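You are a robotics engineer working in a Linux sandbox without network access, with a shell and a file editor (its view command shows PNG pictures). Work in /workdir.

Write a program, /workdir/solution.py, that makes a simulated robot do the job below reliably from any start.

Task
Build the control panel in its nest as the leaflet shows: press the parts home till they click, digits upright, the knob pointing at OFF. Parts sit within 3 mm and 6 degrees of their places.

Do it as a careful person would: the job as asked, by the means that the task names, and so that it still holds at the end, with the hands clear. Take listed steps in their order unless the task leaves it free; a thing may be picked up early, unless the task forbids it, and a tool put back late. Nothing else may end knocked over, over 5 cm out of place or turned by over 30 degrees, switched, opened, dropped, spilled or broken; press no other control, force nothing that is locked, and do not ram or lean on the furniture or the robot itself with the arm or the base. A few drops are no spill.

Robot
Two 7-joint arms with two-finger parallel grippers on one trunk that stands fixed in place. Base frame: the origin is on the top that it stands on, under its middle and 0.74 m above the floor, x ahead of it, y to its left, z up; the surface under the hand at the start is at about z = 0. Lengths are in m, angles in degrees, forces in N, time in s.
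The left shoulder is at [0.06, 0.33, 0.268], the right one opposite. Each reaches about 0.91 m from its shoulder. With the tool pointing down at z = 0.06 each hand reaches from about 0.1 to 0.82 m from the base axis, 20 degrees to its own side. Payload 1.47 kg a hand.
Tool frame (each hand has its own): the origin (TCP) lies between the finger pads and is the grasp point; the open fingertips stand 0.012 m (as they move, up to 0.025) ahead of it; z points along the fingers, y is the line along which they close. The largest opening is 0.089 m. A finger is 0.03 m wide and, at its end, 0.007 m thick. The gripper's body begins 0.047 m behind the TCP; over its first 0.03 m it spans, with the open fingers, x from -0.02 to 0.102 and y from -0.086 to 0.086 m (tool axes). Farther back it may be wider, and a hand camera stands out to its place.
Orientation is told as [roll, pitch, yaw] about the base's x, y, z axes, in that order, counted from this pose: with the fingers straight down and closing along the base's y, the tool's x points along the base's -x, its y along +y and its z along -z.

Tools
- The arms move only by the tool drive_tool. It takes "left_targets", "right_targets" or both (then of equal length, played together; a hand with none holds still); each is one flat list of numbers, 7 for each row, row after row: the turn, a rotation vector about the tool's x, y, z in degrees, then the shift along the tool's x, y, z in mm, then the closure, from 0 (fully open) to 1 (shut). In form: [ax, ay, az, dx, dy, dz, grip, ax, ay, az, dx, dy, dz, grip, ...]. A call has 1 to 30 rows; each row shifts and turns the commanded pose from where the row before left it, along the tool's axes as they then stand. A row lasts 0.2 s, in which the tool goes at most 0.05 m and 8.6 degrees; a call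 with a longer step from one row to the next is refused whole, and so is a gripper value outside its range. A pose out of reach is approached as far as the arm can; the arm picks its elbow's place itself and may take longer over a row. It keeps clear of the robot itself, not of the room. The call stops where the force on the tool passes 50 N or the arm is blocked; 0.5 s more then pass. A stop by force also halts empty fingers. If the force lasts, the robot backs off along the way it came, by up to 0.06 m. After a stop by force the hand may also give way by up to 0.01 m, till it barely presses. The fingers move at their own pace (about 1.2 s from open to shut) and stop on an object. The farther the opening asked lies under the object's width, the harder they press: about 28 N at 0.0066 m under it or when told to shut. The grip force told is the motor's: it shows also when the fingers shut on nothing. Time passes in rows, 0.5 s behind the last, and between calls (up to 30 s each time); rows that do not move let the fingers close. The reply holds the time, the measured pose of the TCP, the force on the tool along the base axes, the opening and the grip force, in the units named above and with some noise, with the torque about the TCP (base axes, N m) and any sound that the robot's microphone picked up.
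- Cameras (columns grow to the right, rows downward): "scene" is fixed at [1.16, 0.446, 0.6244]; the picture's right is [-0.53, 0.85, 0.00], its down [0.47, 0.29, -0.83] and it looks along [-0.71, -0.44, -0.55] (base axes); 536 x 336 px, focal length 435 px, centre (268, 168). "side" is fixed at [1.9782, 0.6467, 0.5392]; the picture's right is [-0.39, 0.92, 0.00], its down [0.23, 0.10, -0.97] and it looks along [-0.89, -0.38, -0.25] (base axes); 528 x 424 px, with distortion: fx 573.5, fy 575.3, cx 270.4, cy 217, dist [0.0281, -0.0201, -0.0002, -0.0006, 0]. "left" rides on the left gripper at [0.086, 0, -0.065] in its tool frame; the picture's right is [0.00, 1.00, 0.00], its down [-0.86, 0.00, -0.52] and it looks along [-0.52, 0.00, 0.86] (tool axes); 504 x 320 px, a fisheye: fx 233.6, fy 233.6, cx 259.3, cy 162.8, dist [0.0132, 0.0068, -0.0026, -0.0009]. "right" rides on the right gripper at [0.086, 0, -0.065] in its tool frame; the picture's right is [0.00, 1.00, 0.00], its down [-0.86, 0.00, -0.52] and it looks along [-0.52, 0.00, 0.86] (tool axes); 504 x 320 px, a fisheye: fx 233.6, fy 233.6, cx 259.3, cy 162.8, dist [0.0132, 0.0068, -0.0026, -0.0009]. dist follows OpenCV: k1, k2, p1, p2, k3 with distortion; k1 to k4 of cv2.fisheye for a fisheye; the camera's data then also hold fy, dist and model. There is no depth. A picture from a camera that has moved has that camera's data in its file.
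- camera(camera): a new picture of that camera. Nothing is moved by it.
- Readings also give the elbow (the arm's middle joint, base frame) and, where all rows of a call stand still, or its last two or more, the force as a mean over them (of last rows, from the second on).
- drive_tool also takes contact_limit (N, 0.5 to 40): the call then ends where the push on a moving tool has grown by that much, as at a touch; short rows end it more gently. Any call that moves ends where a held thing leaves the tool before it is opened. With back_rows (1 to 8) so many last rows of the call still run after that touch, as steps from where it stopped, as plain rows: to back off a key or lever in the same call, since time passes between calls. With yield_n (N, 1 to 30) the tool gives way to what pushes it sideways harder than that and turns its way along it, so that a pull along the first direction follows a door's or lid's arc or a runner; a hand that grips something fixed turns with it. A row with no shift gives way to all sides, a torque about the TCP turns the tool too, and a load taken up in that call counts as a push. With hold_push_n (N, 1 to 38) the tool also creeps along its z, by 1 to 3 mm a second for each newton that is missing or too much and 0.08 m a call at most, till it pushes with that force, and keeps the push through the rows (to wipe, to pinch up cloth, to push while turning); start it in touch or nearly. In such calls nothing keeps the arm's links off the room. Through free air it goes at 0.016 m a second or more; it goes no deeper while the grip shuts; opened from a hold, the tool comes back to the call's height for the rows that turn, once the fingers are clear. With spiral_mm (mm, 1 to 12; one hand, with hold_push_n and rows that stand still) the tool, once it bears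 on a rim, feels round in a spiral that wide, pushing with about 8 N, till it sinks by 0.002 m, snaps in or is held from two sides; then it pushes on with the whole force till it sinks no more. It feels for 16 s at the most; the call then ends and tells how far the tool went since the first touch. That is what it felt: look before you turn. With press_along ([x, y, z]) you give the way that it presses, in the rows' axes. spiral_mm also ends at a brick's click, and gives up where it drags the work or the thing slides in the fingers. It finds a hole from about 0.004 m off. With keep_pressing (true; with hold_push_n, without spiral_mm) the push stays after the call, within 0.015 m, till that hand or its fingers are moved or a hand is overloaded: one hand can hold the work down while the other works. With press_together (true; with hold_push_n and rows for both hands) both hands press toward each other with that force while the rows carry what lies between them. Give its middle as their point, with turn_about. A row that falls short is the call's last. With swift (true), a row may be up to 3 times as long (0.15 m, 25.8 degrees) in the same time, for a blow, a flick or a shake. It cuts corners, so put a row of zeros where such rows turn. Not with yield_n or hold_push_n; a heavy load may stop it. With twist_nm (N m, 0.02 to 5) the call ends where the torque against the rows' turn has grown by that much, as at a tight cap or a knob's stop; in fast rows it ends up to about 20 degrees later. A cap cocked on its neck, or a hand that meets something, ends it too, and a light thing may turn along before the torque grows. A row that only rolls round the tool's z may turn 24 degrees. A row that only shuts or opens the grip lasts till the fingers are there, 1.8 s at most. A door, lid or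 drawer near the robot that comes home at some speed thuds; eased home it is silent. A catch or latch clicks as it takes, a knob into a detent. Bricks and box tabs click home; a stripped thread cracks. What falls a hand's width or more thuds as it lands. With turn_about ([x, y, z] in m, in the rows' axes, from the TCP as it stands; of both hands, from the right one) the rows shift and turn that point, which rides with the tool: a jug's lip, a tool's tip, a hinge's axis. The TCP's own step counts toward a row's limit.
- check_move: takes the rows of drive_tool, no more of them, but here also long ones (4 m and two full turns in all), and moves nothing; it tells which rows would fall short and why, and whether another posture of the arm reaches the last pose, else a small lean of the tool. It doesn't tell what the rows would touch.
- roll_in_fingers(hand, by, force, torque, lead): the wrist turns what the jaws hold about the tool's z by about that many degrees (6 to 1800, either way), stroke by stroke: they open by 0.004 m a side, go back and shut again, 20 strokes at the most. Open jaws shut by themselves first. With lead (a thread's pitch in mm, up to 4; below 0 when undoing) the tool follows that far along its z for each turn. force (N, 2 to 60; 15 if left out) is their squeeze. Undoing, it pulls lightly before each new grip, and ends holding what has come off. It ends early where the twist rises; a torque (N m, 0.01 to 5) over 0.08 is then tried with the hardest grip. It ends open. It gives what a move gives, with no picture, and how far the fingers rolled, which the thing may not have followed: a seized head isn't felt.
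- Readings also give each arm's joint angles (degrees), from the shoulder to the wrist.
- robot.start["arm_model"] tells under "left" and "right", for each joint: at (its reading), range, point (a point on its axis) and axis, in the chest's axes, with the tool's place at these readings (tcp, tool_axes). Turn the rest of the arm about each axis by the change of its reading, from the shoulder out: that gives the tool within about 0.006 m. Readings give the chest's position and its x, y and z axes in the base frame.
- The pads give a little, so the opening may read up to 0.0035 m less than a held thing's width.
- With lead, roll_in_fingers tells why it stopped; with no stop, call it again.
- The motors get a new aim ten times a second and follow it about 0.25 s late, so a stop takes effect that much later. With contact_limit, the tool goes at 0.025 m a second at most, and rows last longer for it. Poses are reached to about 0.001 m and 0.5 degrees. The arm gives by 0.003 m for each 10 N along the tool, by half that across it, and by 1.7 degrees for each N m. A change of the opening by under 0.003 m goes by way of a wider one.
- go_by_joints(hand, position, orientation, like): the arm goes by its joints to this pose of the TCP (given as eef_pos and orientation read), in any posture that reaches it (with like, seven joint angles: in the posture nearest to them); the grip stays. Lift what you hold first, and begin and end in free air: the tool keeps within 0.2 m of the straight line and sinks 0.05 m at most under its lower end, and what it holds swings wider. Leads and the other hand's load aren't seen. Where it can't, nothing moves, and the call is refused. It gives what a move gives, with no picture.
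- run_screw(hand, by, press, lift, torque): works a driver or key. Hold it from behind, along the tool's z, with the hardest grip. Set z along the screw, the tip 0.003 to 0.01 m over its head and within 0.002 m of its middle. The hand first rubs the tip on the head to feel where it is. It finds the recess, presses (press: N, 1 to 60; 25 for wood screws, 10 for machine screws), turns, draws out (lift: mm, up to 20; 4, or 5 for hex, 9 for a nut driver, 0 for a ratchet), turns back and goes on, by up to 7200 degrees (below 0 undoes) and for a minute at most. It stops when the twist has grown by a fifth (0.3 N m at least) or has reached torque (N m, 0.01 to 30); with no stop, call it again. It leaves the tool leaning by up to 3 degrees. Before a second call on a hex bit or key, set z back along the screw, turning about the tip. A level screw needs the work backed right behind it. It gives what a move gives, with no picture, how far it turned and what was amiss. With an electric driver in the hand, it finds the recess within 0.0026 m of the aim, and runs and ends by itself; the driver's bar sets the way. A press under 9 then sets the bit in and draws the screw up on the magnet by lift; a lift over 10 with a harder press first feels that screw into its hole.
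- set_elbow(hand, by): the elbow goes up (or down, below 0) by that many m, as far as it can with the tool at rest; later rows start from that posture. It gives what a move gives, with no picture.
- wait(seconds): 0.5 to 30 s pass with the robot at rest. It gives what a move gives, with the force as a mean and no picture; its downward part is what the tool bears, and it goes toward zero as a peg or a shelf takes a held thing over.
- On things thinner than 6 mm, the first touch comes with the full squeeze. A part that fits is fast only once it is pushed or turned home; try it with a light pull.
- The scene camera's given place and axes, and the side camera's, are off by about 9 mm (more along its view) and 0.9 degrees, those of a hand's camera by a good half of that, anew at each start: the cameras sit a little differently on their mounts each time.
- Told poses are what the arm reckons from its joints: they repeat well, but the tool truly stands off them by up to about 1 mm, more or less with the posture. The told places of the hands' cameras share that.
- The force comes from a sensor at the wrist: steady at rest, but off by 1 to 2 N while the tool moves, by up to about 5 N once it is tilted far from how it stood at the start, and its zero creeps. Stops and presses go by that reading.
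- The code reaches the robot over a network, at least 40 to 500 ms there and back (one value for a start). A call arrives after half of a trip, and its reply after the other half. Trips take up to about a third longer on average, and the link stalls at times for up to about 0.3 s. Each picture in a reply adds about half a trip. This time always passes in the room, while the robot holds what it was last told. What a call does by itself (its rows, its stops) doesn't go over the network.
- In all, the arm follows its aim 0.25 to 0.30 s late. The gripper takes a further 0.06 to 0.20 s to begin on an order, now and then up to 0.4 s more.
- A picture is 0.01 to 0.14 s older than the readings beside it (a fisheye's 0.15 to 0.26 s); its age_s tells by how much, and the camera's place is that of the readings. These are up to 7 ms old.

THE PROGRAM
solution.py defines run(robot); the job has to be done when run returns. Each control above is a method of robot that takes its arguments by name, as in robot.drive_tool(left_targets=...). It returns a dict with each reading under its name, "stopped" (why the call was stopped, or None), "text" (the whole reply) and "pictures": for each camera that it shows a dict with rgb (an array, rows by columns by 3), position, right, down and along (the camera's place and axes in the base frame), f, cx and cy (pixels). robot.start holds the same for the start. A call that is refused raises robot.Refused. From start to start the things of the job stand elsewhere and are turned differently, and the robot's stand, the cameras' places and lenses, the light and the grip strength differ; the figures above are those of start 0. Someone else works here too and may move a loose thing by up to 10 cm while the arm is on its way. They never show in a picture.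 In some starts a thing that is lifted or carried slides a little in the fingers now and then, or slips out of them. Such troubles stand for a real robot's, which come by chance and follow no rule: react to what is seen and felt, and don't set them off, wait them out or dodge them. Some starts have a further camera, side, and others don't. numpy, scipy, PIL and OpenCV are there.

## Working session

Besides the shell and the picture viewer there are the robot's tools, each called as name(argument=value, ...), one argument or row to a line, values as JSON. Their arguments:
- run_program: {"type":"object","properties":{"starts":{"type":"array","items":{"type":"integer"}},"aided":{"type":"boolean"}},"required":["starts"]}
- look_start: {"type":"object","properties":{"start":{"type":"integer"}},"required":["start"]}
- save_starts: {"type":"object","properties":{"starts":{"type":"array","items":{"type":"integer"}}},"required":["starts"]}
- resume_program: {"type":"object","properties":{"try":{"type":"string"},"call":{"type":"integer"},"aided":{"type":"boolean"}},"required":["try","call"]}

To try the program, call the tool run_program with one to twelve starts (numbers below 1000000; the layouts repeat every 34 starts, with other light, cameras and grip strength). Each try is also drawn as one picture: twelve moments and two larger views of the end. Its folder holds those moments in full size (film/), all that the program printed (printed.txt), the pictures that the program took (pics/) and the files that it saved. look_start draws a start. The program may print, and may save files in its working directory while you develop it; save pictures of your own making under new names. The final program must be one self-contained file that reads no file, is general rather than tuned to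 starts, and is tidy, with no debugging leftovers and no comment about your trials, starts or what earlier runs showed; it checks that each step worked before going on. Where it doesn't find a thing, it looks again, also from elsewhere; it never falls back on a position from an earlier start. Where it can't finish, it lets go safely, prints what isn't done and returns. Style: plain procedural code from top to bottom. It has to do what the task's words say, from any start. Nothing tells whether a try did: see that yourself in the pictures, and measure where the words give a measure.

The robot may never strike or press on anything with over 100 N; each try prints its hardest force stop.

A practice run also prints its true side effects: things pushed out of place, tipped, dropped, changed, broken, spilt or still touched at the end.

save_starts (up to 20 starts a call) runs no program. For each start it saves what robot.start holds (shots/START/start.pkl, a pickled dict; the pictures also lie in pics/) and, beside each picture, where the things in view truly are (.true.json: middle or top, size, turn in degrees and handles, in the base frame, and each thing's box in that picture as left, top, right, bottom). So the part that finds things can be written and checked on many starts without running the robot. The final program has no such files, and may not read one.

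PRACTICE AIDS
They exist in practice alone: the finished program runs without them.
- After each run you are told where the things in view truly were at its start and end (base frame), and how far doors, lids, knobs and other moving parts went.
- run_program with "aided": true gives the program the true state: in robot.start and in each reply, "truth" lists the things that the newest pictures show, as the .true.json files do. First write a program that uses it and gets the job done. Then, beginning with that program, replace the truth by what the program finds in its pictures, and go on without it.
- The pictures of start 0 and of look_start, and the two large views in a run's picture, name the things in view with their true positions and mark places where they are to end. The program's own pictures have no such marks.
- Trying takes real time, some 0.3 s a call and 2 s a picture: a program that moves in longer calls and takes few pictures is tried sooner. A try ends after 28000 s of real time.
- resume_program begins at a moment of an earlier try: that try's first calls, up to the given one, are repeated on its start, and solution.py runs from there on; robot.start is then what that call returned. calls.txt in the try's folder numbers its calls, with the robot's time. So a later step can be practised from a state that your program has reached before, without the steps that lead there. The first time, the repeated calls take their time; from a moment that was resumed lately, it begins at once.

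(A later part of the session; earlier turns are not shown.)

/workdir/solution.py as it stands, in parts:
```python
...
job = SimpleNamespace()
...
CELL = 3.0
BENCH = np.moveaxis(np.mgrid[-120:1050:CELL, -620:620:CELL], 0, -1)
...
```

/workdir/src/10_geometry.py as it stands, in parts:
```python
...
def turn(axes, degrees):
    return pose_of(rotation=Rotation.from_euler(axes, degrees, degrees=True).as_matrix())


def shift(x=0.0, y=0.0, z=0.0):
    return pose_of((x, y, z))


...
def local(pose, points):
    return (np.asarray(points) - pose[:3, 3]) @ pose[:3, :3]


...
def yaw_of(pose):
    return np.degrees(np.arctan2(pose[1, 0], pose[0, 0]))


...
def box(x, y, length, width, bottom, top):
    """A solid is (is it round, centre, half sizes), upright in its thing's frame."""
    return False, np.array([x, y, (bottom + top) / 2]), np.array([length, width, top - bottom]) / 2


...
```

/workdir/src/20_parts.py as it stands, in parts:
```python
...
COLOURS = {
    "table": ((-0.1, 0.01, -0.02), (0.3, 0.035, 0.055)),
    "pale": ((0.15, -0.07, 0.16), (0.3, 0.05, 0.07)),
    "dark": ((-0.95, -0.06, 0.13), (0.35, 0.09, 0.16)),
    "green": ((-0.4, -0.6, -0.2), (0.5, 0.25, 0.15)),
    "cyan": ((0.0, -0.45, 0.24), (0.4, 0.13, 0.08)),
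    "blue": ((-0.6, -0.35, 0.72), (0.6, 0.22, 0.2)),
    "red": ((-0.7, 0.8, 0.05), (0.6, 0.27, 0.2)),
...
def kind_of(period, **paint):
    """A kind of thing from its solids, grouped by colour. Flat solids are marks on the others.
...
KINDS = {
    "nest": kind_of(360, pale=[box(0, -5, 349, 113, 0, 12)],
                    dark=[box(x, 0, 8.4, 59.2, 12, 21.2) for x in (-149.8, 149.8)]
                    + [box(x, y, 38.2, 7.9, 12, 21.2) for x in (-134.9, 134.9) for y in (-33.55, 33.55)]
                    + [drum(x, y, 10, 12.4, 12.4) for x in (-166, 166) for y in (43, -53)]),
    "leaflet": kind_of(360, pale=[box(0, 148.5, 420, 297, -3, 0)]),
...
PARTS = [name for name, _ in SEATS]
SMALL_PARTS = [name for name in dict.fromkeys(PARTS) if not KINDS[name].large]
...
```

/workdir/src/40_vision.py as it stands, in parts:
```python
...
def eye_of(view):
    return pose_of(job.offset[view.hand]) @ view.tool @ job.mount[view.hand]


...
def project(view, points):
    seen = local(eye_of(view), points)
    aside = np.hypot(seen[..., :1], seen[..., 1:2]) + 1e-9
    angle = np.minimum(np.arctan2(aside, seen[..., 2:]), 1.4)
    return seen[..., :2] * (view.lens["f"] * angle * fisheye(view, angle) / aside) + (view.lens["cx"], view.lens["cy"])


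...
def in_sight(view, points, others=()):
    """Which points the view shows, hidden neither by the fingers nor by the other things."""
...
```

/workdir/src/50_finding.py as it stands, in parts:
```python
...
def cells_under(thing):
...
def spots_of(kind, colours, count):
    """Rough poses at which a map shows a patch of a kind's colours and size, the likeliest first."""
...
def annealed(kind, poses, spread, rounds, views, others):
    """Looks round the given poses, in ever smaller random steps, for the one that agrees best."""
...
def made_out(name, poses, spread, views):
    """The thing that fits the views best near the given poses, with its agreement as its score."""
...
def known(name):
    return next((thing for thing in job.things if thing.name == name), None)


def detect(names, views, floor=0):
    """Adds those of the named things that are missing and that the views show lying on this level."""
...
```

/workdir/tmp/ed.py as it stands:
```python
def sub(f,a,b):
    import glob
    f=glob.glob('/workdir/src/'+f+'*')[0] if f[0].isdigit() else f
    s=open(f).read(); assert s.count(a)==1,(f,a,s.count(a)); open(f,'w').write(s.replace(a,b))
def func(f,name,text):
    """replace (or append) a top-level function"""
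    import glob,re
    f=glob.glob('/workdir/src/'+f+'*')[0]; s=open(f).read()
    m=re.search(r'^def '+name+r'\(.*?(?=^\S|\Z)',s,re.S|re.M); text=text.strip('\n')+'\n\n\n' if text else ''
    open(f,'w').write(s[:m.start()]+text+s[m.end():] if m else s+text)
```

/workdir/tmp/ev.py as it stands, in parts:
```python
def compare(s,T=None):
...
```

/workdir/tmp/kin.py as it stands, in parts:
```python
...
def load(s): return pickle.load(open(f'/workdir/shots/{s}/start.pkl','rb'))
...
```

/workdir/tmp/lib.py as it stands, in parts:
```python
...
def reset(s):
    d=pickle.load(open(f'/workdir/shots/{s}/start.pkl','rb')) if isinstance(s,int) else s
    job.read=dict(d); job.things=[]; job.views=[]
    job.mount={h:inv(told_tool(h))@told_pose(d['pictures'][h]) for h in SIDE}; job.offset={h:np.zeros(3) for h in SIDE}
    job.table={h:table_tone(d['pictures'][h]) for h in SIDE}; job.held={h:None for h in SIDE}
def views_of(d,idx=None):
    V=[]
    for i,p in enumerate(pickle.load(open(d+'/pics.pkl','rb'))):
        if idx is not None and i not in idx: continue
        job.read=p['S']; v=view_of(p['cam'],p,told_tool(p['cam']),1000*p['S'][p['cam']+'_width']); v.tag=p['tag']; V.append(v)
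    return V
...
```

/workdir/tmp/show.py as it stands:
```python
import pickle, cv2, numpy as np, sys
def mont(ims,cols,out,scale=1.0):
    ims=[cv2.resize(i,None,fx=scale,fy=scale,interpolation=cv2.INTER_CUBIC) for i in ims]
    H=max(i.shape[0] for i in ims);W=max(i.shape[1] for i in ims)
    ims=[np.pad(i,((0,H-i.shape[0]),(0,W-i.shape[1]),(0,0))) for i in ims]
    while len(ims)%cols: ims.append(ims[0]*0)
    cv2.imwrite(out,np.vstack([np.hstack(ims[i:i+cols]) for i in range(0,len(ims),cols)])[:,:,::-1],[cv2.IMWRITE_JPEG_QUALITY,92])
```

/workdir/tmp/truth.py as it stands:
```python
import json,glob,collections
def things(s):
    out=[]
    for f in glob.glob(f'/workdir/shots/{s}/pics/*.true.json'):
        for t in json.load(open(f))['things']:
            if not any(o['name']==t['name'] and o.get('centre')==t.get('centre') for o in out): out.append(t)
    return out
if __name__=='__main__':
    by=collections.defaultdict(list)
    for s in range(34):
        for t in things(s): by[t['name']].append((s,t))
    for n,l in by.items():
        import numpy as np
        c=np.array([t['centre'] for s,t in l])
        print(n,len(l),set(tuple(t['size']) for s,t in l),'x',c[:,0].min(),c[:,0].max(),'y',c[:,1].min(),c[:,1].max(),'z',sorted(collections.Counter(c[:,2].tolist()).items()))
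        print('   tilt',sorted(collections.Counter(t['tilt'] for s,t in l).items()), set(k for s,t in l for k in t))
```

```bash
cd /workdir && cat src/50_finding.py src/60_moves.py src/70_survey.py src/xbase.py
```

```text
# ------------------------------------------------------------------ finding things

CELL = 3.0
BENCH = np.moveaxis(np.mgrid[-120:1050:CELL, -620:620:CELL], 0, -1)


def map_of(views, height):
    """The colours that the views show on a level plane round the nest, the steep and near views counting most."""
    points = np.dstack([BENCH, np.full(BENCH.shape[:2], height)])
    near = np.all(np.abs(local(known("nest").pose, points)) < (540, 410, 99), -1) if known("nest") else np.s_[:]
    points, colours, total, weights = points[near], np.zeros(BENCH.shape[:2] + (len(COLOURS),), np.float32), 0, 1e-3
    for view in views:
        away = eye_of(view)[:3, 3] - points
        weight = (in_sight(view, points, job.things) * (300 * away[..., 2] / (away ** 2).sum(-1)) ** 2)[..., None]
        x, y = np.moveaxis(np.rint(project(view, points) * (weight > 0)).astype(int), -1, 0)
        total, weights = total + weight * view.colours[y, x], weights + weight
    colours[near] = total / weights
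    return colours


def cells_under(thing):
    under = np.zeros(BENCH.shape[:2], np.uint8)
    for solid in thing.kind.solids:
        rim = carry(thing.pose, edges_of([solid], max(solid[2].max() / 30, 2))[0])
        if rim[:, 2].min() < 45:
            cv2.fillConvexPoly(under, cv2.convexHull(np.int32(np.rint((rim[:, 1::-1] - BENCH[0, 0, ::-1]) / CELL))), 1)
    return under > 0


def spots_of(kind, colours, count):
    """Rough poses at which a map shows a patch of a kind's colours and size, the likeliest first."""
    shade = colours[..., [np.bincount(kind.colours).argmax()] if kind.large else np.unique(kind.colours)].sum(-1)
    span = np.arange(-(kind.size[0] // (2 * CELL)) - 8, kind.size[0] // (2 * CELL) + 9) * CELL
    points = np.dstack(np.meshgrid(span, span, [0], indexing="ij"))
    prisms = [(is_round, centre * (1, 1, 0), half + (0, 0, 99)) for is_round, centre, half in kind.solids]
    yaws, merits = range(0, 180, 4 if kind.large else 45), []
    for yaw in yaws:
        gap = gap_to(prisms, local(turn("z", yaw), points) + kind.middle)
        inside, rim = gap < 0, (gap > 4) & (gap < 14)
        merits.append(cv2.filter2D(shade, -1, inside / inside.sum() - 0.6 * rim / rim.sum()))
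    merit, spots = np.max(merits, 0), []
    while len(spots) < count and merit.max() > 0.2:
        cell = np.unravel_index(merit.argmax(), merit.shape)
        spots.append(shift(*BENCH[cell]) @ turn("z", yaws[np.argmax([each[cell] for each in merits])]))
        merit[norm(BENCH - BENCH[cell], axis=-1) < max(kind.size[0] / 3, 14)] = 0
    return spots


def best_views(thing, views):
    """The views that show the most of a thing from the nearest."""
    skin = carry(thing.pose, thing.kind.skin)
    merits = np.array([in_sight(view, skin, all_but(thing)) @ norm(skin - eye_of(view)[:3, 3], axis=1) ** -2.0
                       for view in views])
    return [views[index] for index in np.argsort(-merits)[:6 if thing.kind.large else 4] if merits[index]]


def annealed(kind, poses, spread, rounds, views, others):
    """Looks round the given poses, in ever smaller random steps, for the one that agrees best."""
    best, spread = np.array(poses), np.r_[spread[:3], np.radians(spread[3:])]
    for scale in np.geomspace(1, 0.15, rounds):
        tried = np.vstack([best, nudged(np.resize(best, (90, 4, 4)), dice.normal(size=(90, 6)) * spread * scale)])
        best = tried[np.argsort(-agreement(kind, tried, views, others))[:6]]
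    return best[0]


def made_out(name, poses, spread, views):
    """The thing that fits the views best near the given poses, with its agreement as its score."""
    kind, slack = KINDS[name], FREE if spread[2] else FLAT
    thing = thing_at(name, poses[0])
    thing.views = best_views(thing, views)
    rough = annealed(kind, poses, spread, 7 if spread[2] else 3, thing.views, job.things)
    thing.pose = fitted(kind, rough, thing.views, job.things, slack)
    thing.score = agreement(kind, thing.pose[None], thing.views, job.things)[0]
    return thing


def guesses_at(name, spot, views):
    """What a part would be if it lay at a spot, in each way that it can lie."""
    kind = KINDS[name]
    if name in ("board", "fascia"):
        return [made_out(name, [spot @ shift(z=10) @ turn("z", yaw)], (5, 5, 5, 6, 6, 2), views) for yaw in (0, 180)]
    if kind.large:
        return [made_out(name, [spot @ turn("z", yaw) @ rests_of(kind)[0]], (3, 3, 0, 0, 0, 1.5), views)
                for yaw in range(0, kind.period, 180)]
    return [made_out(name, [spot @ turn("z", yaw) @ rest for yaw in range(0, 360, 15)], (2.5, 2.5, 0, 0, 0, 8), views)
            for rest in rests_of(kind)]


def missing(name):
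    return (PARTS + ["nest", "tray", "rack", "rack"]).count(name) - sum(thing.name == name for thing in job.things)


def known(name):
    return next((thing for thing in job.things if thing.name == name), None)


def detect(names, views, floor=0):
    """Adds those of the named things that are missing and that the views show lying on this level."""
    names = [name for name in names if missing(name)]
    if not names:
        return
    large, colours = KINDS[names[0]].large, map_of(views, floor + 14)
    for thing in job.things:
        if large and thing.name in ("board", "fascia"):
            colours[cells_under(thing)] = 0.5
        elif carry(thing.pose, thing.kind.solids[0][1])[2] > floor:
            colours[cells_under(thing)] = 0.5 * (names[0] in ("board", "fascia"))
    guesses = [guess for name in names for spot in spots_of(KINDS[name], colours, 2 * missing(name) + (1 if large else 5))
               for guess in guesses_at(name, shift(z=floor) @ spot, views)]
    job.guesses = guesses
    first = len(job.things) * large
    for guess in sorted(guesses, key=lambda guess: -guess.score - 0.04 * (tilt_of(guess.pose) < 30)):
        if guess.score > 0.45 and missing(guess.name) and room_round(guess, job.things[first:]) > (0 if large else -2.5):
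            job.things.append(guess)


# ------------------------------------------------------------------ moving

class Hitch(Exception):
    """A step did not work."""


def note(reply):
    job.read.update(reply)
    return reply


def told_tool(hand):
    return pose_of(1000 * np.array(job.read[hand + "_eef_pos"]), turn("xyz", job.read[hand + "_orientation"]) @ DOWN)


def tool_pose(hand):
    return pose_of(job.offset[hand]) @ told_tool(hand)


def joints_of(hand):
    return np.array(job.read[hand + "_joint angles"])


def opening_of(hand):
    return 1000 * job.read[hand + "_width"]


def drive(hand, goal, opening=None, pace=25.0, rest=0, **options):
    """Moves the tool in a straight line, about pace mm a row, and then rests for so many rows."""
    if opening is not None:
        job.closure[hand] = float(np.clip(1 - opening / WIDEST, 0, 1))
    start = tool_pose(hand)
    way = difference(start, goal)
    count = min(int(max(norm(way[:3]) / pace, np.degrees(norm(way[3:])) / 8)) + 1, 30 - rest)
    poses = [nudged(start, way * min(index / count, 1)) for index in range(count + rest + 1)]
    rows = []
    for here, there in zip(poses, poses[1:]):
        step = difference(np.eye(4), inv(here) @ there)
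        rows += np.r_[np.degrees(step[3:]), step[:3], job.closure[hand]].round(4).tolist()
    return note(job.robot.drive_tool(**{hand + "_targets": rows}, **options))


def swing(hand, joints):
    """Goes to a posture by the joints, in several goes where the shoulder turns far."""
    start = joints_of(hand)
    for stage in np.linspace(start, joints, int(abs(joints[0] - start[0]) / 50) + 2)[1:]:
        goal = link_poses(hand, stage)[0, -1]
        angles = Rotation.from_matrix((goal @ DOWN)[:3, :3]).as_euler("xyz", degrees=True)
        reply = note(job.robot.go_by_joints(hand=hand, position=((goal[:3, 3] - job.offset[hand]) / 1000).tolist(),
                                            orientation=angles.tolist(), like=stage.tolist()))
        if reply["stopped"]:
            raise Hitch(f"the {hand} arm was stopped on its way")


def hand_room(hand, tool):
    """The least gap round a hand and its load, which also keep above the height of the loose parts."""
    bodies, load = [gripper_at(tool, opening_of(hand))], job.held[hand]
    if load:
        bodies.append(thing_at(load.name, tool @ load.in_hand))
    return min(min(room_round(body, all_but(load) + [IDLE_ARM[hand]]), lowest_of(body) - 40) for body in bodies)


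def route_room(hand, route):
    """The least gap on the way through these postures."""
    joints = np.vstack([np.linspace(a, b, int((np.abs(b - a) / (2.5, 2.5, 3, 3, 5, 5, 9)).max()) + 2)
                        for a, b in zip(route, route[1:])])
    return min(arm_room(hand, joints).min(), *(hand_room(hand, tool) for tool in link_poses(hand, joints)[:, -1]))


def travel(hand, goal):
    """Takes the arm to a posture, straight or by way of raised ones, with the other arm parked."""
    start = joints_of(hand)
    if np.abs(goal - start).max() < 0.5:
        return
    if np.any(goal != PARKED[hand]):
        park(OTHER[hand])
    enough = min(route_room(hand, [start, start]), route_room(hand, [goal, goal]), AMPLE) - 3
    lifts = [np.array([0, -shoulder, 0, elbow, 0, 0, 0]) for shoulder, elbow in ((6, 0), (15, 0), (5, 15), (25, 10))]
    routes = [[start, goal]] + [[start, start + lift, *middle, goal + lift, goal]
                                for middle in ([], [PARKED[hand]]) for lift in lifts]
    rooms = []
    for route in routes:
        rooms.append(route_room(hand, route) if in_range(np.array(route[1:]), 0).all() else -np.inf)
        if rooms[-1] >= enough:
            break
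    if max(rooms) < min(enough, 4):
        raise Hitch(f"the {hand} arm finds no free way")
    for joints in routes[np.argmax(rooms)][1:]:
        swing(hand, joints)


def park(hand):
    if np.abs(joints_of(hand) - PARKED[hand]).max() > 15:
        travel(hand, PARKED[hand])


def look(hand):
    note(job.robot.wait(seconds=0.5))
    job.views.append(view_of(hand, job.robot.camera(camera=hand)["pictures"][hand], told_tool(hand), opening_of(hand)))
    return job.views[-1]


def look_at(point, distance):
    """Takes a view of a point from about above, from a place that is easy to reach and new."""
    options = []
    for hand, yaw, (lean, aside) in product(SIDE, range(0, 360, 45), ((0, 0), (20, 0), (40, 0), (10, 20), (10, -20))):
        outward = turn("z", np.degrees(np.arctan2(*(point - SHOULDER[hand])[1::-1])))
        eye = shift(*point) @ outward @ turn("yx", (-lean, aside)) @ shift(z=distance) @ turn("z", yaw) @ DOWN
        tool = eye @ turn("x", -8) @ inv(CAMERA)
        stale = sum(norm(eye_of(view)[:3, 3] - eye[:3, 3]) < 0.25 * distance for view in job.views)
        options += [(awkwardness(joints) + np.hypot(lean, aside) / 15 + np.abs(joints - joints_of(hand)).max() / 150
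                     + 4 * stale - SIDE[hand] * point[1] / 300, hand, joints, tool) for joints in postures(hand, tool)[:3]]
    for _, hand, joints, tool in sorted(options, key=lambda option: option[0]):
        if arm_room(hand, joints)[0] > AMPLE and hand_room(hand, tool) >= AMPLE:
            travel(hand, joints)
            return look(hand)


# ------------------------------------------------------------------ taking stock

def look_round():
    """Views the bench from high up between the arms. The elbows are drawn in first, away from the wall."""
    for hand in sorted(SIDE, key=lambda hand: abs(told_tool(hand)[1, 3])):
        swing(hand, np.array([15, -10, 0, 100, 0, 90, joints_of(hand)[6]]))
    for hand, side in SIDE.items():
        for x, y, z, yaw, pitch in ((480, 120, 240, 20, 0), (440, 160, 210, 105, 25), (370, 80, 200, 180, 20),
                                    (360, 80, 200, 270, 0), (460, 60, 210, 280, 25), (460, 60, 230, 200, 0)):
            travel(hand, postures(hand, shift(x, side * y, z) @ turn("yz", (pitch, side * yaw)) @ DOWN)[0])
            look(hand)


def find_nest():
    """Finds the nest and the other large things, and learns from their edges how the cameras are mounted."""
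    for reaches in (np.geomspace(10, 3, 10), np.geomspace(4, 1.5, 5)):
        del job.things[len(STAND):]
        for name in ("board", "nest", "fascia", "housing", "tray"):
            detect([name], job.views)
        calibrate(job.views, job.things[len(STAND):], reaches)


def find_leaflet(nest):
    """The leaflet stands behind the nest and leans back. Its foot is the front of a wide pale patch."""
    x, y, _ = np.moveaxis(local(nest, np.dstack([BENCH, 0 * BENCH[..., 0]])), -1, 0)
    colours = np.maximum(map_of(job.views, 5), y[..., None] > 400) * ((y > 200) & (np.abs(x) < 330))[..., None]
    spot = spots_of(kind_of(180, pale=[box(0, 0, 420, 30, 0, 1)]), colours, 1)[0]
    spot = spot @ turn("z", 180 * (spot[:3, 0] @ nest[:3, 0] < 0))
    return made_out("leaflet", [spot @ shift(y=-15) @ turn("x", 60)], (4, 4, 0, 0, 0, 2), job.views)


import pickle,time,os
np.set_printoptions(suppress=True,linewidth=200,precision=2)
PICS=[]
def pp(T): return f"{T[:3,3].round(1)} yaw {yaw_of(T):.1f} tilt {tilt_of(T):.1f}"
def dd(a,b): d=difference(a,b); return np.r_[d[:3],np.degrees(d[3:])].round(2)
_look=look
def look(c):
    v=_look(c); p=dict(v.lens); p['tag']=getattr(job,'tag',''); p['cam']=c; p['truth']=job.robot.truth
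    p['S']={k:x for k,x in job.read.items() if k!='pictures'}; v.index=len(PICS)
    PICS.append(p); return v
class Spy:
    def __init__(s,r): s.r=r; s.truth=None
    def __getattr__(s,n): return getattr(s.r,n)
    def camera(s,camera):
        x=s.r.camera(camera=camera); s.truth=x.get('truth'); return x
def begin(robot):
    job.robot=Spy(robot); job.read=dict(robot.start); job.things=[thing_at(*each) for each in STAND]; job.views=[]; job.held=dict.fromkeys(SIDE)
    job.mount={h:inv(told_tool(h))@told_pose(robot.start['pictures'][h]) for h in SIDE}; job.offset={h:np.zeros(3) for h in SIDE}; job.closure={h:0. for h in SIDE}
    job.table={h:table_tone(robot.start['pictures'][h]) for h in SIDE}
def dump():
    pickle.dump(PICS,open('pics.pkl','wb'))
    pickle.dump({k:(v if k!='pictures' else {h:v[h] for h in SIDE}) for k,v in job.robot.start.items()},open('start.pkl','wb'))
```

```bash
cd /workdir && cat tmp/lib.py tmp/ed.py tmp/fake.py tmp/ev.py tmp/t.py tmp/e1.py tmp/mk.sh; cat old/src1/xbase.py; ls runs/016_start11 runs/016_start11/film; cat runs/016_start11/calls.txt | tail -5
```

```text
import sys,glob,pickle,time,os
os.environ['OMP_NUM_THREADS']='1'; os.environ['OPENBLAS_NUM_THREADS']='1'
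sys.path.insert(0,'/workdir/tmp')
for f in sorted(glob.glob('/workdir/src/[0-9]*.py')): exec(compile(open(f).read(),f,'exec'))
cv2.setNumThreads(1)
from show import mont
import truth as TR
np.set_printoptions(suppress=True,linewidth=200,precision=2)
NAMES={'panel housing':'housing','circuit board':'board','light ring':'ring','relay':'relay','display module':'display','buzzer':'buzzer','fascia':'fascia','red power button':'red button','grey option button':'grey button','green start button':'green button','display window':'window','program knob':'knob'}
def truethings(L):
    out=[]
    for t in L:
        n=NAMES.get(t['name'])
        if n: out.append(thing_at(n,pose_of(1000*np.array(t['centre']))@turn('z',t['yaw'])@pose_of(-KINDS[n].middle))); out[-1].tilt=t['tilt']
    return out
def reset(s):
    d=pickle.load(open(f'/workdir/shots/{s}/start.pkl','rb')) if isinstance(s,int) else s
    job.read=dict(d); job.things=[]; job.views=[]
    job.mount={h:inv(told_tool(h))@told_pose(d['pictures'][h]) for h in SIDE}; job.offset={h:np.zeros(3) for h in SIDE}
    job.table={h:table_tone(d['pictures'][h]) for h in SIDE}; job.held={h:None for h in SIDE}
def views_of(d,idx=None):
    V=[]
    for i,p in enumerate(pickle.load(open(d+'/pics.pkl','rb'))):
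        if idx is not None and i not in idx: continue
        job.read=p['S']; v=view_of(p['cam'],p,told_tool(p['cam']),1000*p['S'][p['cam']+'_width']); v.tag=p['tag']; V.append(v)
    return V
def draw(things,v,sc=3,crop=None,gamma=0.8):
    im=cv2.resize((255*(v.rgb/255)**gamma).astype('u1'),None,fx=sc,fy=sc,interpolation=cv2.INTER_CUBIC)
    for t in things:
        P=edge_errors(v,t.kind,t.pose,[o for o in things if o is not t],2)[0]
        for u in project(v,P):
            x,y=np.round((u+0.5)*sc-0.5).astype(int); im[y:y+1+(sc>2),x:x+1+(sc>2)]=(255,0,255)
    if crop: im=im[max(0,int(crop[1]*sc)):int(crop[3]*sc),max(0,int(crop[0]*sc)):int(crop[2]*sc)]
    return im
def pp(T): return f"{T[:3,3].round(1)} yaw {yaw_of(T):.1f} tilt {tilt_of(T):.1f}"
def dd(a,b): d=difference(a,b); return np.r_[d[:3],np.degrees(d[3:])].round(2)
def sub(f,a,b):
    import glob
    f=glob.glob('/workdir/src/'+f+'*')[0] if f[0].isdigit() else f
    s=open(f).read(); assert s.count(a)==1,(f,a,s.count(a)); open(f,'w').write(s.replace(a,b))
def func(f,name,text):
    """replace (or append) a top-level function"""
    import glob,re
    f=glob.glob('/workdir/src/'+f+'*')[0]; s=open(f).read()
    m=re.search(r'^def '+name+r'\(.*?(?=^\S|\Z)',s,re.S|re.M); text=text.strip('\n')+'\n\n\n' if text else ''
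    open(f,'w').write(s[:m.start()]+text+s[m.end():] if m else s+text)
class Fake:
    """kinematic stand-in for the robot"""
    class Refused(Exception): pass
    def __init__(s,start): s.start=start; s.q={h:np.array(start[h+'_joint angles']) for h in SIDE}; s.w={h:WIDEST for h in SIDE}; s.n=0; s.log=[]
    def state(s):
        r={'stopped':None,'text':'','time':s.n}; s.n+=1
        for h in SIDE:
            T=link_poses(h,s.q[h])[0,-1]; r[h+'_eef_pos']=T[:3,3]/1000; r[h+'_orientation']=Rotation.from_matrix((T@DOWN)[:3,:3]).as_euler('xyz',degrees=True); r[h+'_joint angles']=s.q[h]; r[h+'_width']=s.w[h]/1000
        return r
    def go_by_joints(s,hand,position,orientation,like): s.log.append((hand,s.q[hand],np.array(like))); s.q[hand]=np.array(like); return s.state()
    def wait(s,seconds): return s.state()
    def camera(s,camera): return s.start
def compare(s,T=None):
    T=T or truethings(TR.things(s)); o=[]; used=[]
    for t in T:
        c=[g for g in job.things if g.name==t.name]; g=min(c,key=lambda g:norm(middle_of(g)-middle_of(t)),default=None)
        e=norm(middle_of(g)-middle_of(t)) if g else 99
        if e>8: o.append(f"MISS {t.name} {middle_of(t)[:2]}"); continue
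        used.append(g); dy=wrapped(yaw_of(g.pose)-yaw_of(t.pose),g.kind.period) if g.kind.period else 0
        if e>1.8+2*(t.name=="fascia") or abs(dy)>4 or abs(tilt_of(g.pose)-t.tilt)>2 or g.score<0.55: o.append(f"{t.name} {g.score:.2f} e{e:.1f} dy{dy:.0f} tilt {tilt_of(g.pose):.0f}/{t.tilt}")
    return o+[f"+{g.name} {g.score:.2f} {middle_of(g)[:2].round()}" for g in job.things if g.name in PARTS and not any(g is u for u in used)]
exec(open('tmp/lib.py').read()); exec(open('tmp/ev.py').read())
def one(d):
  s=int(d.split('start')[1]); reset(s); V=views_of(d); job.views=V[:12]; t0=time.time()
  job.things=[thing_at(*each) for each in STAND]; find_nest(); t1=time.time()
  N=known('nest').pose; job.things+=[find_leaflet(N),thing_at('wall and meter',N)]; job.things[-1].score=0
  job.views=V; calibrate(V,job.things[4:-2],(3,2,2,1.5,1.5,1.5))
  detect(['rack'],V)
  o=' '.join(f"{t.name[:4]} {t.score:.2f}"+(f" {(inv(N)@t.pose)[:2,3].round()} {yaw_of(inv(N)@t.pose):.0f}" if t.name not in PARTS+['nest','tray'] else '') for t in job.things[4:] if t.name in('nest','leaflet','rack'))
  for t in job.things: t.views=[]
  pickle.dump((job.mount,job.offset,job.things),open(f'tmp/big{s}.pkl','wb')); t2=time.time()
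  detect(SMALL_PARTS,V)
  print(s,round(t1-t0),round(time.time()-t2),o,'\n   ',compare(s),flush=True)
from multiprocessing import Pool
R=Pool(2).map(one,sorted(glob.glob('runs/01[78]_*')),1)
KINDS['back']=kind_of(360,other=[box(0,480,560,420,0,100),box(0,500,560,360,100,200),box(0,530,560,300,200,280),box(-450,350,300,300,0,115)])
def run(robot):
    begin(robot)
    try:
        look_round()
        M=map_of(job.views,15)
        nest=max([g for sp in spots_of(KINDS['nest'],M,4) for g in guesses_at('nest',sp,job.views)],key=lambda g:g.score)
        print(pp(nest.pose),round(nest.score,2))
        job.things+=[nest,thing_at('wall',nest.pose@shift(y=525)),thing_at('back',nest.pose)]
        for x,y in ((340,-190),(-340,-190),(-340,150),(340,150)):
            v=look_at(carry(nest.pose,(x,y,0)),300); print(v and (v.hand[0],eye_of(v)[:3,3].round()),end='')
    finally: dump()
#!/bin/bash
cat src/[0-7]*.py src/xbase.py $1 > solution.py
python -c "import solution"
import pickle,time,os
np.set_printoptions(suppress=True,linewidth=200,precision=2)
PICS=[]
NAMES={'panel housing':'housing','circuit board':'board','light ring':'ring','relay':'relay','display module':'display','buzzer':'buzzer','fascia':'fascia','red power button':'red button','grey option button':'grey button','green start button':'green button','display window':'window'}
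def truethings(L):
    out=[]
    for t in L:
        n=NAMES.get(t['name'],'knob' if 'knob' in t['name'] else None)
        if n: out.append(SimpleNamespace(name=n,pose=pose_of(1000*np.array(t['centre']))@turn('z',t['yaw'])@pose_of(-KINDS[n].middle)))
    return out
def pp(T): return f"{T[:3,3].round(2)} yaw {yaw_of(T):.2f} tilt {tilt_of(T):.2f}"
def dd(a,b): d=difference(a,b); return np.r_[d[:3],np.degrees(d[3:])].round(2)
def extra(r): return [l for l in r['text'].split('\n') if not l.startswith(('left_','right_','time','chest','right joints','left joints','stopped'))]
def tell(tag,h,r):
    print(tag,round(r['time'],1),tool_pose(h)[:3,3].round(1),'w',round(opening_of(h),1),'F',r[h+'_wrist_force'],'M',r[h+'_wrist_torque'],(r["stopped"] or "")[11:18]+(r["stopped"] or "")[30:50],extra(r))
def snap(c,tag=''):
    v=look(c); p=dict(v.lens); p['tag']=tag; p['cam']=c
    p['S']={k:x for k,x in job.read.items() if k!='pictures'}
    PICS.append(p); return v
def aim(pt,dist,yaw,pitch=0):
    R=turn('z',yaw)@turn('y',pitch)@DOWN
    return pose_of(np.array(pt)-carry(R@CAMERA,(0,0,dist)),R)
def at(x,y,z,yaw,pitch=0): return shift(x,y,z)@turn('z',yaw)@turn('y',pitch)@DOWN
def goj(h,T):
    Q=postures(h,T)
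    if not len(Q): print('no posture',T[:3,3]); return False
    r=swing(h,Q[0])
    if r['stopped']: tell('goj',h,r)
    return True
def see(h,T,tag=''):
    if goj(h,T): return snap(h,tag)
def begin(robot):
    job.robot=robot; job.read=dict(robot.start)
    job.mount={h:inv(told_tool(h))@told_pose(robot.start['pictures'][h]) for h in SIDE}; job.offset={h:np.zeros(3) for h in SIDE}; job.closure={h:0. for h in SIDE}
def dump():
    pickle.dump(PICS,open('pics.pkl','wb'))
    pickle.dump({k:v for k,v in vars(job).items() if k not in('robot','read')},open('job.pkl','wb'))
def restore(robot,blob):
    import base64
    vars(job).update(pickle.loads(base64.b64decode(blob))); job.robot=robot; job.read=dict(robot.start); note(robot.wait(seconds=0.5))
def named(n,i=0): return [t for t in job.things if t.name==n][i]
def others(t): return [o for o in job.things if o is not t]
def grasp(x,y,tipz,yaw,w): return at(x,y,tipz+finger_tip(w),yaw)
def exact(h,T,**k):
    for i in range(3):
        r=drive(h,T,rest=2,**k); d=dd(T,tool_pose(h))
        if norm(d[:2])<0.2: break
    print('   exact',i,d)
def pick(h,t,G,w,extra_open=14,slack=FLAT,squeeze=8,up=45):
    goj(h,shift(z=90)@t.pose@G@turn('z',0)); drive(h,tool_pose(h),opening=min(w+extra_open,88.8))
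    V=[snap(h,'pick '+t.name)]; drive(h,shift(z=35)@t.pose@G); V.append(snap(h,'pick '+t.name))
    P=fitted(t.name,t.pose,V,others(t),slack,reaches=(5,4,3,2,1.5,1.5)); print('PICK',t.name,dd(t.pose,P),pp(P)); t.pose=P
    exact(h,shift(z=25)@P@G)
    r=drive(h,P@G,pace=5,contact_limit=6)
    if r['stopped']: tell('down',h,r)
    tell('shut',h,drive(h,tool_pose(h),opening=max(w-squeeze,0),rest=3))
    t.held=inv(tool_pose(h))@P
    drive(h,shift(z=up)@tool_pose(h),pace=10)
    v=snap(h,'held '+t.name); inhand(h,t,v)
    drive(h,shift(z=60)@tool_pose(h))
def inhand(h,t,v):
    T=tool_pose(h); P=fitted(t.name,T@t.held,[v],(),(1,1,0.3,0.2,5,3),T); print('   inhand',t.name,dd(t.held,inv(T)@P),(inv(T)@P)[:3,3]); t.held=inv(T)@P; t.pose=P
def hover(h,t,base,rel,gap):
    goal=lambda: base.pose@rel@inv(t.held)
    goj(h,shift(z=90)@goal()); drive(h,shift(z=gap+12)@goal())
    v=snap(h,'put '+t.name); inhand(h,t,v)
    P=fitted(base.name,base.pose,[v],[t],(5,5,0.3,0.1,0.1,3)); print('   base',base.name,dd(base.pose,P)); base.pose=P
    exact(h,shift(z=gap)@goal()); job.goal=goal(); t.pose=base.pose@rel
def rep(tag,h,r): print(tag,'off',dd(job.goal,tool_pose(h)),'w',round(opening_of(h),1),'F',r[h+'_wrist_force'],(r["stopped"] or "")[11:18]+(r["stopped"] or "")[30:50],extra(r))
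def touch(h,deep=10,f=4): rep('touch',h,drive(h,shift(z=-deep)@job.goal,pace=2,contact_limit=f))
def push(h,f,n=10,**k): rep(f'push{f}',h,drive(h,tool_pose(h),rest=n,hold_push_n=f,**k))
def release(h,w,t=None):
    tell('open',h,drive(h,tool_pose(h),opening=w,rest=2)); drive(h,shift(z=60)@tool_pose(h),pace=15); V=[snap(h,'after')]
    drive(h,shift(z=40)@tool_pose(h)@shift(-70,0,0)); V.append(snap(h,'after'))
    if t: P=fitted(t.name,t.pose,V,(),FREE,reaches=(5,4,3,2,1.5,1.5)); print('SEATED',t.name,dd(t.pose,P),pp(inv(named('nest').pose)@P)); t.pose=P
def park(h): goj(h,at(260,330*SIDE[h],450,180))
def tip(h,P,yaw,F):
    T=at(*P[:2],P[2]+25+10,yaw); goj(h,shift(z=70)@T); drive(h,T,opening=0,pace=10); job.goal=shift(z=-10)@T; touch(h)
    for f in F: push(h,f,10)
    drive(h,shift(z=80)@T)
def tr(*N): print('      T',[(t['name'][:6],[round(1000*c) for c in t['centre']],t['yaw'],t['tilt'],t['foot_top_z']) for t in job.robot.camera(camera='scene')['truth'] if any(n in t['name'] for n in N) and t['centre'][2]>0.02])
runs/016_start11:
calls.txt
film
film.png
job.pkl
pics
pics.pkl
printed.txt
solution.py

runs/016_start11/film:
00_482s.png
01_508s.png
02_508s.png
03_519s.png
04_526s.png
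05_534s.png
06_534s.png
07_540s.png
08_545s.png
09_553s.png
10_553s.png
11_553s.png
360 545.5 s camera
361 548.1 s drive_tool
362 550.6 s drive_tool
363 553.1 s drive_tool
364 553.2 s camera
```

View /workdir/start0/pics/000_scene.png

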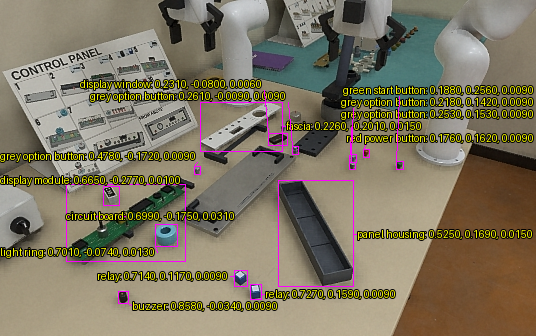

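```bash
cd /workdir && cat > tmp/p.py <<'EOF'
exec(open('tmp/ed.py').read())
sub('20','"blue": ((-0.6, -0.35, 0.72), (0.6, 0.22, 0.2)),','"blue": ((-0.7, -0.25, 0.56), (0.5, 0.16, 0.18)),')
func('50','map_of','''
def map_of(views, floor):
    """The colours that the views show just above a level round the nest, the steep and near views counting most."""
    points = np.dstack([BENCH, np.full(BENCH.shape[:2], floor + 14)])
    near = np.all(np.abs(local(known("nest").pose, points)) < (560, 430, 99), -1) if known("nest") else np.s_[:]
    points, colours, total, weights = points[near], np.zeros(BENCH.shape[:2] + (len(COLOURS),), np.float32), 0, 1e-3
    for view in views:
        away = eye_of(view)[:3, 3] - points
        clear = in_sight(view, points - 12 * away / away[..., 2:], job.things)
        weight = (clear * (300 * away[..., 2] / (away ** 2).sum(-1)) ** 2)[..., None]
        x, y = np.moveaxis(np.rint(project(view, points) * (weight > 0)).astype(int), -1, 0)
        total, weights = total + weight * view.colours[y, x], weights + weight
    colours[near] = total / weights
    return colours
''')
func('70','find_leaflet','''
def find_leaflet(nest):
    """The leaflet stands behind the nest and leans back."""
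    return max((made_out("leaflet", [nest @ shift(x, y) @ turn("xz", (60, yaw)) for x in range(-140, 141, 20)
                                     for y in range(270, 391, 10)], (6, 4, 0, 0, 0, 1.5), job.views)
                for yaw in range(-8, 9, 4)), key=lambda guess: guess.score)
''')
EOF
python tmp/p.py; cat > tmp/t2.py <<'EOF'
exec(open('tmp/lib.py').read()); exec(open('tmp/ev.py').read())
def one(d):
  s=int(d.split('start')[1]); reset(s); V=job.views=views_of(d); t0=time.time()
  job.mount,job.offset,job.things=pickle.load(open(f'tmp/big{s}.pkl','rb'))
  job.things=[t for t in job.things if t.name not in('leaflet','rack')]
  for t in job.things: t.kind=KINDS[t.name]
  N=known('nest').pose; job.things+=[find_leaflet(N)]; t1=time.time()
  detect(['rack'],V)
  o=' '.join(f"{t.name[:4]} {t.score:.2f}"+(f" {(inv(N)@t.pose)[:2,3].round()} {yaw_of(inv(N)@t.pose):.0f}" if t.name not in PARTS+['nest','tray'] else '') for t in job.things[4:] if t.name in('leaflet','rack'))
  t2=time.time(); detect(SMALL_PARTS,V)
  print(s,round(t1-t0),round(time.time()-t2),o,'\n   ',compare(s),flush=True)
from multiprocessing import Pool
R=Pool(2).map(one,sorted(glob.glob('runs/01[78]_*')),1)
EOF
python tmp/t2.py
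```

```text
8 3 28 leaf 0.72 [ 24. 338.] -2 rack 0.73 [162. 120.] 180 rack 0.53 [-174.  145.] -163 
    ['MISS relay [638. 121.]', 'MISS relay [890. -98.]', 'MISS display [753.  14.]', 'MISS buzzer [608.  77.]', 'MISS red button [268. 120.]', 'MISS grey button [341.  19.]', 'MISS grey button [313. 150.]', 'MISS grey button [ 77. -29.]', 'MISS grey button [357.  64.]', 'MISS grey button [208. -61.]', '+grey button 0.58 [890. -96.]', '+grey button 0.55 [ 326. -382.]', '+grey button 0.55 [ 580. -383.]', '+grey button 0.54 [ 278. -382.]', '+grey button 0.54 [ 342. -382.]', '+knob 0.53 [ 675. -466.]', '+display 0.48 [1034.  -81.]']
22 3 28 leaf 0.67 [ 35. 351.] -4 rack 0.78 [162. 120.] 180 
    ['MISS relay [ 860. -110.]', 'MISS relay [771.   4.]', 'MISS display [771. -71.]', 'MISS buzzer [ 504. -204.]', 'MISS red button [331. 165.]', 'MISS grey button [580.  39.]', 'MISS grey button [ 142. -195.]', 'MISS grey button [344.  67.]', 'MISS grey button [312. -41.]', '+knob 0.70 [ 455. -382.]', '+grey button 0.69 [ 685. -402.]', '+display 0.61 [ 695. -386.]', '+grey button 0.54 [ 287. -354.]', '+buzzer 0.57 [ 589. -191.]', '+grey button 0.49 [ 386. -384.]', '+grey button 0.46 [ 407. -384.]']
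9 3 31 leaf 0.63 [ 20. 340.] -8 rack 0.76 [168. 120.] 180 rack 0.61 [-153.  120.] 180 
    ['MISS housing [743. 180.]', 'MISS relay [740. -23.]', 'MISS relay [519. 152.]', 'MISS display [ 673. -270.]', 'MISS buzzer [ 846. -185.]', 'MISS red button [ 474. -143.]', 'MISS grey button [270. 233.]', 'MISS grey button [247. 108.]', 'MISS grey button [202. -82.]', 'MISS grey button [286. -72.]', 'MISS grey button [ 358. -109.]', 'MISS window [ 414. -276.]', '+housing 0.66 [753. 174.]', '+grey button 0.72 [519. 153.]', '+buzzer 0.74 [637. 269.]', '+grey button 0.72 [ 460. -378.]', '+knob 0.60 [ 700. -393.]', '+display 0.60 [ 556. -382.]', '+grey button 0.54 [ 300. -323.]', '+grey button 0.51 [ 610. -355.]', '+grey button 0.51 [ 566. -366.]', '+window 0.53 [642. 197.]']
10 3 34 leaf 0.69 [-30. 297.] 1 rack 0.66 [162. 118.] -1 rack 0.57 [-169.  120.] -0 
    ['housing 0.77 e3.7 dy-0 tilt 1/0', 'MISS relay [ 680. -273.]', 'MISS relay [836.  37.]', 'MISS display [703. -96.]', 'MISS buzzer [ 637. -224.]', 'MISS red button [237. -72.]', 'MISS grey button [161. -59.]', 'MISS grey button [199. 215.]', 'MISS grey button [256. -36.]', 'MISS grey button [436.  21.]', 'MISS grey button [250.  80.]', '+knob 0.52 [ 521. -338.]', '+grey button 0.52 [ 580. -345.]', '+grey button 0.51 [ 546. -342.]', '+grey button 0.51 [ 568. -343.]', '+grey button 0.50 [ 607. -344.]', '+grey button 0.53 [ 297. -337.]']
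21 3 29 leaf 0.59 [141. 332.] 3 rack 0.81 [162. 120.] -180 rack 0.73 [-180.  129.] -173 
    ['MISS relay [548. 300.]', 'MISS relay [614.  84.]', 'MISS display [ 445. -168.]', 'MISS buzzer [772. 136.]', 'MISS red button [192.   0.]', 'MISS grey button [458.  69.]', 'MISS grey button [205. 211.]', 'MISS grey button [131. 152.]', 'MISS grey button [369. 206.]', 'MISS grey button [244.  78.]', 'green button 0.68 e2.2 dy0 tilt 0/0', 'MISS window [ 90. -15.]', '+grey button 0.61 [548. 298.]', '+knob 0.61 [ 563. -358.]', '+grey button 0.55 [ 496. -411.]', '+display 0.54 [ 197. -325.]', '+grey button 0.48 [ 414. -319.]', '+grey button 0.47 [ 399. -319.]', '+grey button 0.47 [ 474. -319.]', '+window 0.50 [107. 415.]']
16 3 40 leaf 0.73 [-89. 332.] 3 rack 0.69 [-184.  125.] -178 
    ['housing 0.81 e1.8 dy-0 tilt 1/0', 'MISS relay [172. 231.]', 'MISS display [567. -16.]', 'MISS buzzer [387. 304.]', 'MISS red button [622.  -1.]', 'MISS grey button [253. -95.]', 'MISS grey button [581. -68.]', 'MISS grey button [ 362. -322.]', 'MISS grey button [ 577. -161.]', 'MISS window [ 188. -241.]', '+grey button 0.60 [677.  93.]', '+grey button 0.58 [675. 150.]', '+grey button 0.56 [680. -43.]', '+grey button 0.56 [675. 128.]', '+buzzer 0.58 [ 194. -233.]', '+window 0.57 [83.  2.]', '+red button 0.52 [-83. 485.]', '+knob 0.52 [670.  53.]', '+display 0.51 [669. 245.]']
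24 3 34 leaf 0.78 [ 39. 319.] -3 rack 0.80 [-164.  120.] 180 rack 0.78 [121. 137.] -12 
    ['MISS relay [686. -66.]', 'MISS relay [735. -50.]', 'MISS display [ 617. -311.]', 'MISS buzzer [772.  13.]', 'MISS red button [ 93. 123.]', 'MISS grey button [363.  78.]', 'MISS grey button [412. 204.]', 'MISS grey button [215. -44.]', 'MISS grey button [215. 140.]', 'MISS grey button [279. 180.]', 'window 0.82 e1.6 dy-0 tilt 180/0', '+knob 0.57 [ 657. -394.]', '+grey button 0.53 [ 557. -375.]', '+buzzer 0.56 [563. 147.]', '+display 0.56 [ 656. -455.]', '+grey button 0.50 [ 627. -374.]', '+grey button 0.46 [ 340. -354.]', '+grey button 0.46 [ 313. -353.]', '+grey button 0.46 [ 290. -352.]']
26 4 38 leaf 0.76 [-21. 369.] 3 rack 0.71 [168. 120.] 180 rack 0.69 [-191.   96.] -164 
    ['housing 0.70 e2.9 dy-2 tilt 1/0', 'MISS relay [231. 362.]', 'MISS relay [235. 278.]', 'MISS display [ 13. 156.]', 'MISS buzzer [166. 250.]', 'MISS red button [ 200. -168.]', 'MISS grey button [ 217. -390.]', 'MISS grey button [ 130. -141.]', 'MISS grey button [ 457. -215.]', 'MISS grey button [48. 63.]', 'MISS window [  64. -162.]', '+knob 0.73 [418.  64.]', '+buzzer 0.61 [181. 129.]', '+red button 0.56 [ 210. -166.]', '+window 0.54 [170. 179.]', '+grey button 0.52 [602. 253.]', '+display 0.56 [642. 310.]', '+grey button 0.50 [231. 360.]', '+grey button 0.50 [625. 311.]', '+grey button 0.53 [667. 308.]']
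28 3 30 leaf 0.59 [117. 368.] -9 rack 0.75 [162. 120.] -180 rack 0.68 [-168.  120.] 180 
    ['MISS relay [ 728. -209.]', 'MISS relay [755. -40.]', 'MISS buzzer [535. 248.]', 'MISS red button [271. 131.]', 'MISS grey button [ 444. -199.]', 'MISS grey button [458. 208.]', 'MISS grey button [257. 172.]', 'MISS grey button [320. 156.]', 'MISS grey button [552. 201.]', 'MISS window [172. 187.]', '+grey button 0.63 [ 438. -366.]', '+window 0.58 [183. 185.]', '+knob 0.59 [ 632. -353.]', '+grey button 0.55 [ 104. -286.]', '+grey button 0.55 [ 628. -379.]', '+grey button 0.53 [ 729. -369.]', '+grey button 0.53 [ 281. -324.]']
33 3 24 leaf 0.52 [119. 360.] 6 rack 0.79 [162. 120.] 180 
    ['MISS relay [655.  19.]', 'MISS relay [630.  99.]', 'MISS display [ 532. -225.]', 'MISS buzzer [568. -60.]', 'MISS red button [ 26. 123.]', 'MISS grey button [229. -15.]', 'MISS grey button [350. -71.]', 'MISS grey button [318.  72.]', 'MISS grey button [239. 136.]', 'MISS grey button [263. 271.]', 'MISS window [351. 246.]', '+window 0.59 [359. 240.]', '+grey button 0.56 [ 530. -416.]', '+knob 0.52 [ 600. -400.]', '+grey button 0.54 [ 597. -341.]', '+display 0.47 [ 985. -203.]', '+buzzer 0.45 [ 378. -329.]']
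```

```bash
cd /workdir && cat > tmp/p.py <<'EOF'
exec(open('tmp/ed.py').read())
sub('50','map_of(views, floor + 14)','map_of(views, floor)')
sub('20','''    "tray"''','''    "leaflet's foot": kind_of(360, pale=[box(0, 10, 420, 20, -1, 0)], table=[box(0, -10, 500, 40, -2, -1)]),
    "tray"''')
func('70','find_leaflet','''
def find_leaflet(nest):
    """The leaflet stands behind the nest and leans back."""
    places = [nest @ shift(x, y) @ turn("z", yaw)
              for x, y, yaw in product(range(-120, 121, 30), range(270, 391, 10), (-6, -2, 2, 6))]
    foot = annealed(KINDS["leaflet's foot"], places, (15, 4, 0, 0, 0, 1.5), 5, job.views, job.things)
    return made_out("leaflet", [foot @ turn("x", 60)], (4, 2, 0, 0, 0, 1), job.views)
''')
EOF
python tmp/p.py; python tmp/t2.py | cut -c1-500
```

```text
22 3 28 leaf 0.73 [ 26. 295.] 1 rack 0.78 [162. 120.] 180 rack 0.46 [-170.  154.] -2 
    ['MISS relay [ 860. -110.]', 'display 0.57 e1.0 dy-178 tilt 0/0', 'MISS grey button [580.  39.]', 'MISS grey button [ 142. -195.]', '+knob 0.63 [269. -86.]', '+grey button 0.60 [ 859. -109.]', '+grey button 0.59 [ 402. -349.]']
8 3 31 leaf 0.79 [-10. 337.] 1 rack 0.74 [162. 120.] 180 rack 0.63 [-175.  151.] -158 
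    ['relay 0.53 e1.3 dy-2 tilt 0/0', 'display 0.68 e1.3 dy180 tilt 0/0', 'MISS grey button [ 77. -29.]', '+grey button 0.65 [ 260. -446.]', '+knob 0.64 [ 257. -419.]']
9 3 33 leaf 0.71 [ 13. 291.] -6 rack 0.78 [162. 120.] 180 rack 0.74 [-163.  120.] -180 
    ['MISS housing [743. 180.]', 'MISS relay [519. 152.]', 'display 0.61 e0.9 dy-179 tilt 0/0', 'red button 0.80 e0.8 dy0 tilt 0/180', 'MISS grey button [270. 233.]', 'MISS grey button [ 358. -109.]', 'MISS window [ 414. -276.]', '+housing 0.66 [753. 174.]', '+window 0.77 [619. 250.]', '+grey button 0.68 [519. 153.]', '+grey button 0.62 [ 423. -336.]', '+knob 0.50 [ 176. -150.]']
10 3 32 leaf 0.70 [-33. 287.] -5 rack 0.71 [162. 120.] 180 rack 0.66 [-164.  120.] 180 
    ['housing 0.77 e3.7 dy-0 tilt 1/0', 'MISS relay [836.  37.]', 'display 0.59 e0.5 dy-180 tilt 0/0', 'MISS grey button [199. 215.]', 'MISS grey button [256. -36.]', '+grey button 0.61 [ 418. -333.]', '+grey button 0.61 [836.  37.]', '+knob 0.61 [234. 166.]']
16 4 31 leaf 0.75 [-91. 318.] 4 rack 0.69 [-184.  125.] -178 rack 0.61 [168. 121.] 180 
    ['housing 0.81 e1.8 dy-0 tilt 1/0', 'relay 0.56 e0.8 dy-86 tilt 0/0', 'display 0.66 e0.7 dy-180 tilt 0/0', '+knob 0.59 [ 553. -232.]']
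21 4 31 leaf 0.80 [ 46. 335.] -0 rack 0.82 [162. 120.] -180 rack 0.73 [-180.  129.] -173 
    ['relay 0.61 e1.6 dy89 tilt 0/0', 'buzzer 0.67 e1.9 dy0 tilt 0/0', 'grey button 0.56 e2.0 dy0 tilt 0/0', 'grey button 0.55 e2.9 dy0 tilt 0/0', 'green button 0.68 e3.5 dy0 tilt 0/0', 'window 0.80 e1.9 dy-0 tilt 0/0', '+knob 0.48 [ 561. -328.]']
24 3 31 leaf 0.79 [  5. 324.] -3 rack 0.78 [121. 137.] -12 rack 0.78 [-164.  120.] 180 
    ['display 0.63 e1.3 dy179 tilt 0/0', 'buzzer 0.70 e1.4 dy0 tilt 180/0', 'MISS grey button [412. 204.]', '+grey button 0.71 [ 252. -373.]', '+knob 0.61 [ 248. -392.]']
26 5 30 leaf 0.53 [-53. 313.] -3 rack 0.72 [168. 120.] 180 rack 0.71 [-192.   95.] -164 
    ['housing 0.70 e2.9 dy-2 tilt 1/0', 'relay 0.52 e0.9 dy3 tilt 0/0', 'MISS display [ 13. 156.]', 'red button 0.68 e2.0 dy0 tilt 90/90', 'MISS grey button [ 125. -186.]', 'grey button 0.64 e3.4 dy0 tilt 90/0', 'MISS grey button [48. 63.]', 'MISS green button [  92. -258.]', '+green button 0.81 [  83. -262.]', '+knob 0.78 [418.  64.]', '+grey button 0.76 [567. -94.]', '+grey button 0.67 [ 646. -102.]', '+display 0.60 [561. 282.]']
33 3 24 leaf 0.71 [ 23. 297.] -7 rack 0.80 [162. 120.] 180 
    ['display 0.64 e0.1 dy-180 tilt 0/0', 'grey button 0.59 e2.9 dy0 tilt 0/90', 'window 0.78 e1.7 dy-5 tilt 0/0', '+knob 0.55 [167. -27.]']
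28 3 28 leaf 0.40 [ 51. 306.] 1 rack 0.75 [162. 120.] 180 rack 0.69 [-166.  120.] -180 
    ['display 0.63 e0.5 dy180 tilt 0/0', '+knob 0.66 [ 695. -332.]']
```

```bash
cd /workdir && cat > tmp/t3.py <<'EOF'
exec(open('tmp/lib.py').read()); exec(open('tmp/ev.py').read())
ims=[]
for d in ('runs/017_start22','runs/018_start26','runs/018_start10','runs/018_start28'):
  s=int(d.split('start')[1]); reset(s); V=job.views=views_of(d); t0=time.time()
  job.mount,job.offset,job.things=pickle.load(open(f'tmp/big{s}.pkl','rb'))
  job.things=[t for t in job.things if t.name not in('leaflet',)]
  for t in job.things: t.kind=KINDS[t.name]
  N=known('nest').pose; job.things+=[find_leaflet(N)]
  M=map_of(V,0); im=np.clip(M@np.array([(120,100,60),(255,255,255),(0,0,0),(0,200,0),(0,255,255),(0,0,255),(255,0,0)]),0,255)
  for t in job.things: 
      u=cells_under(t); M[u]=0; im[u]=im[u]*0.5+(60,0,60)
  im=cv2.resize(im.astype('u1'),None,fx=2,fy=2,interpolation=0)
  for sp in spots_of(KINDS['grey button'],M,15):
      c=((sp[:2,3]-BENCH[0,0])/CELL*2).astype(int); cv2.circle(im,(int(c[1]),int(c[0])),10,(255,255,0),1)
  ims.append(im[:700])
cv2.imwrite('tmp/a.jpg',np.vstack([np.hstack(ims[:2]),np.hstack(ims[2:])])[...,::-1])
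EOF
python tmp/t3.py
```

```text
(no output)
```

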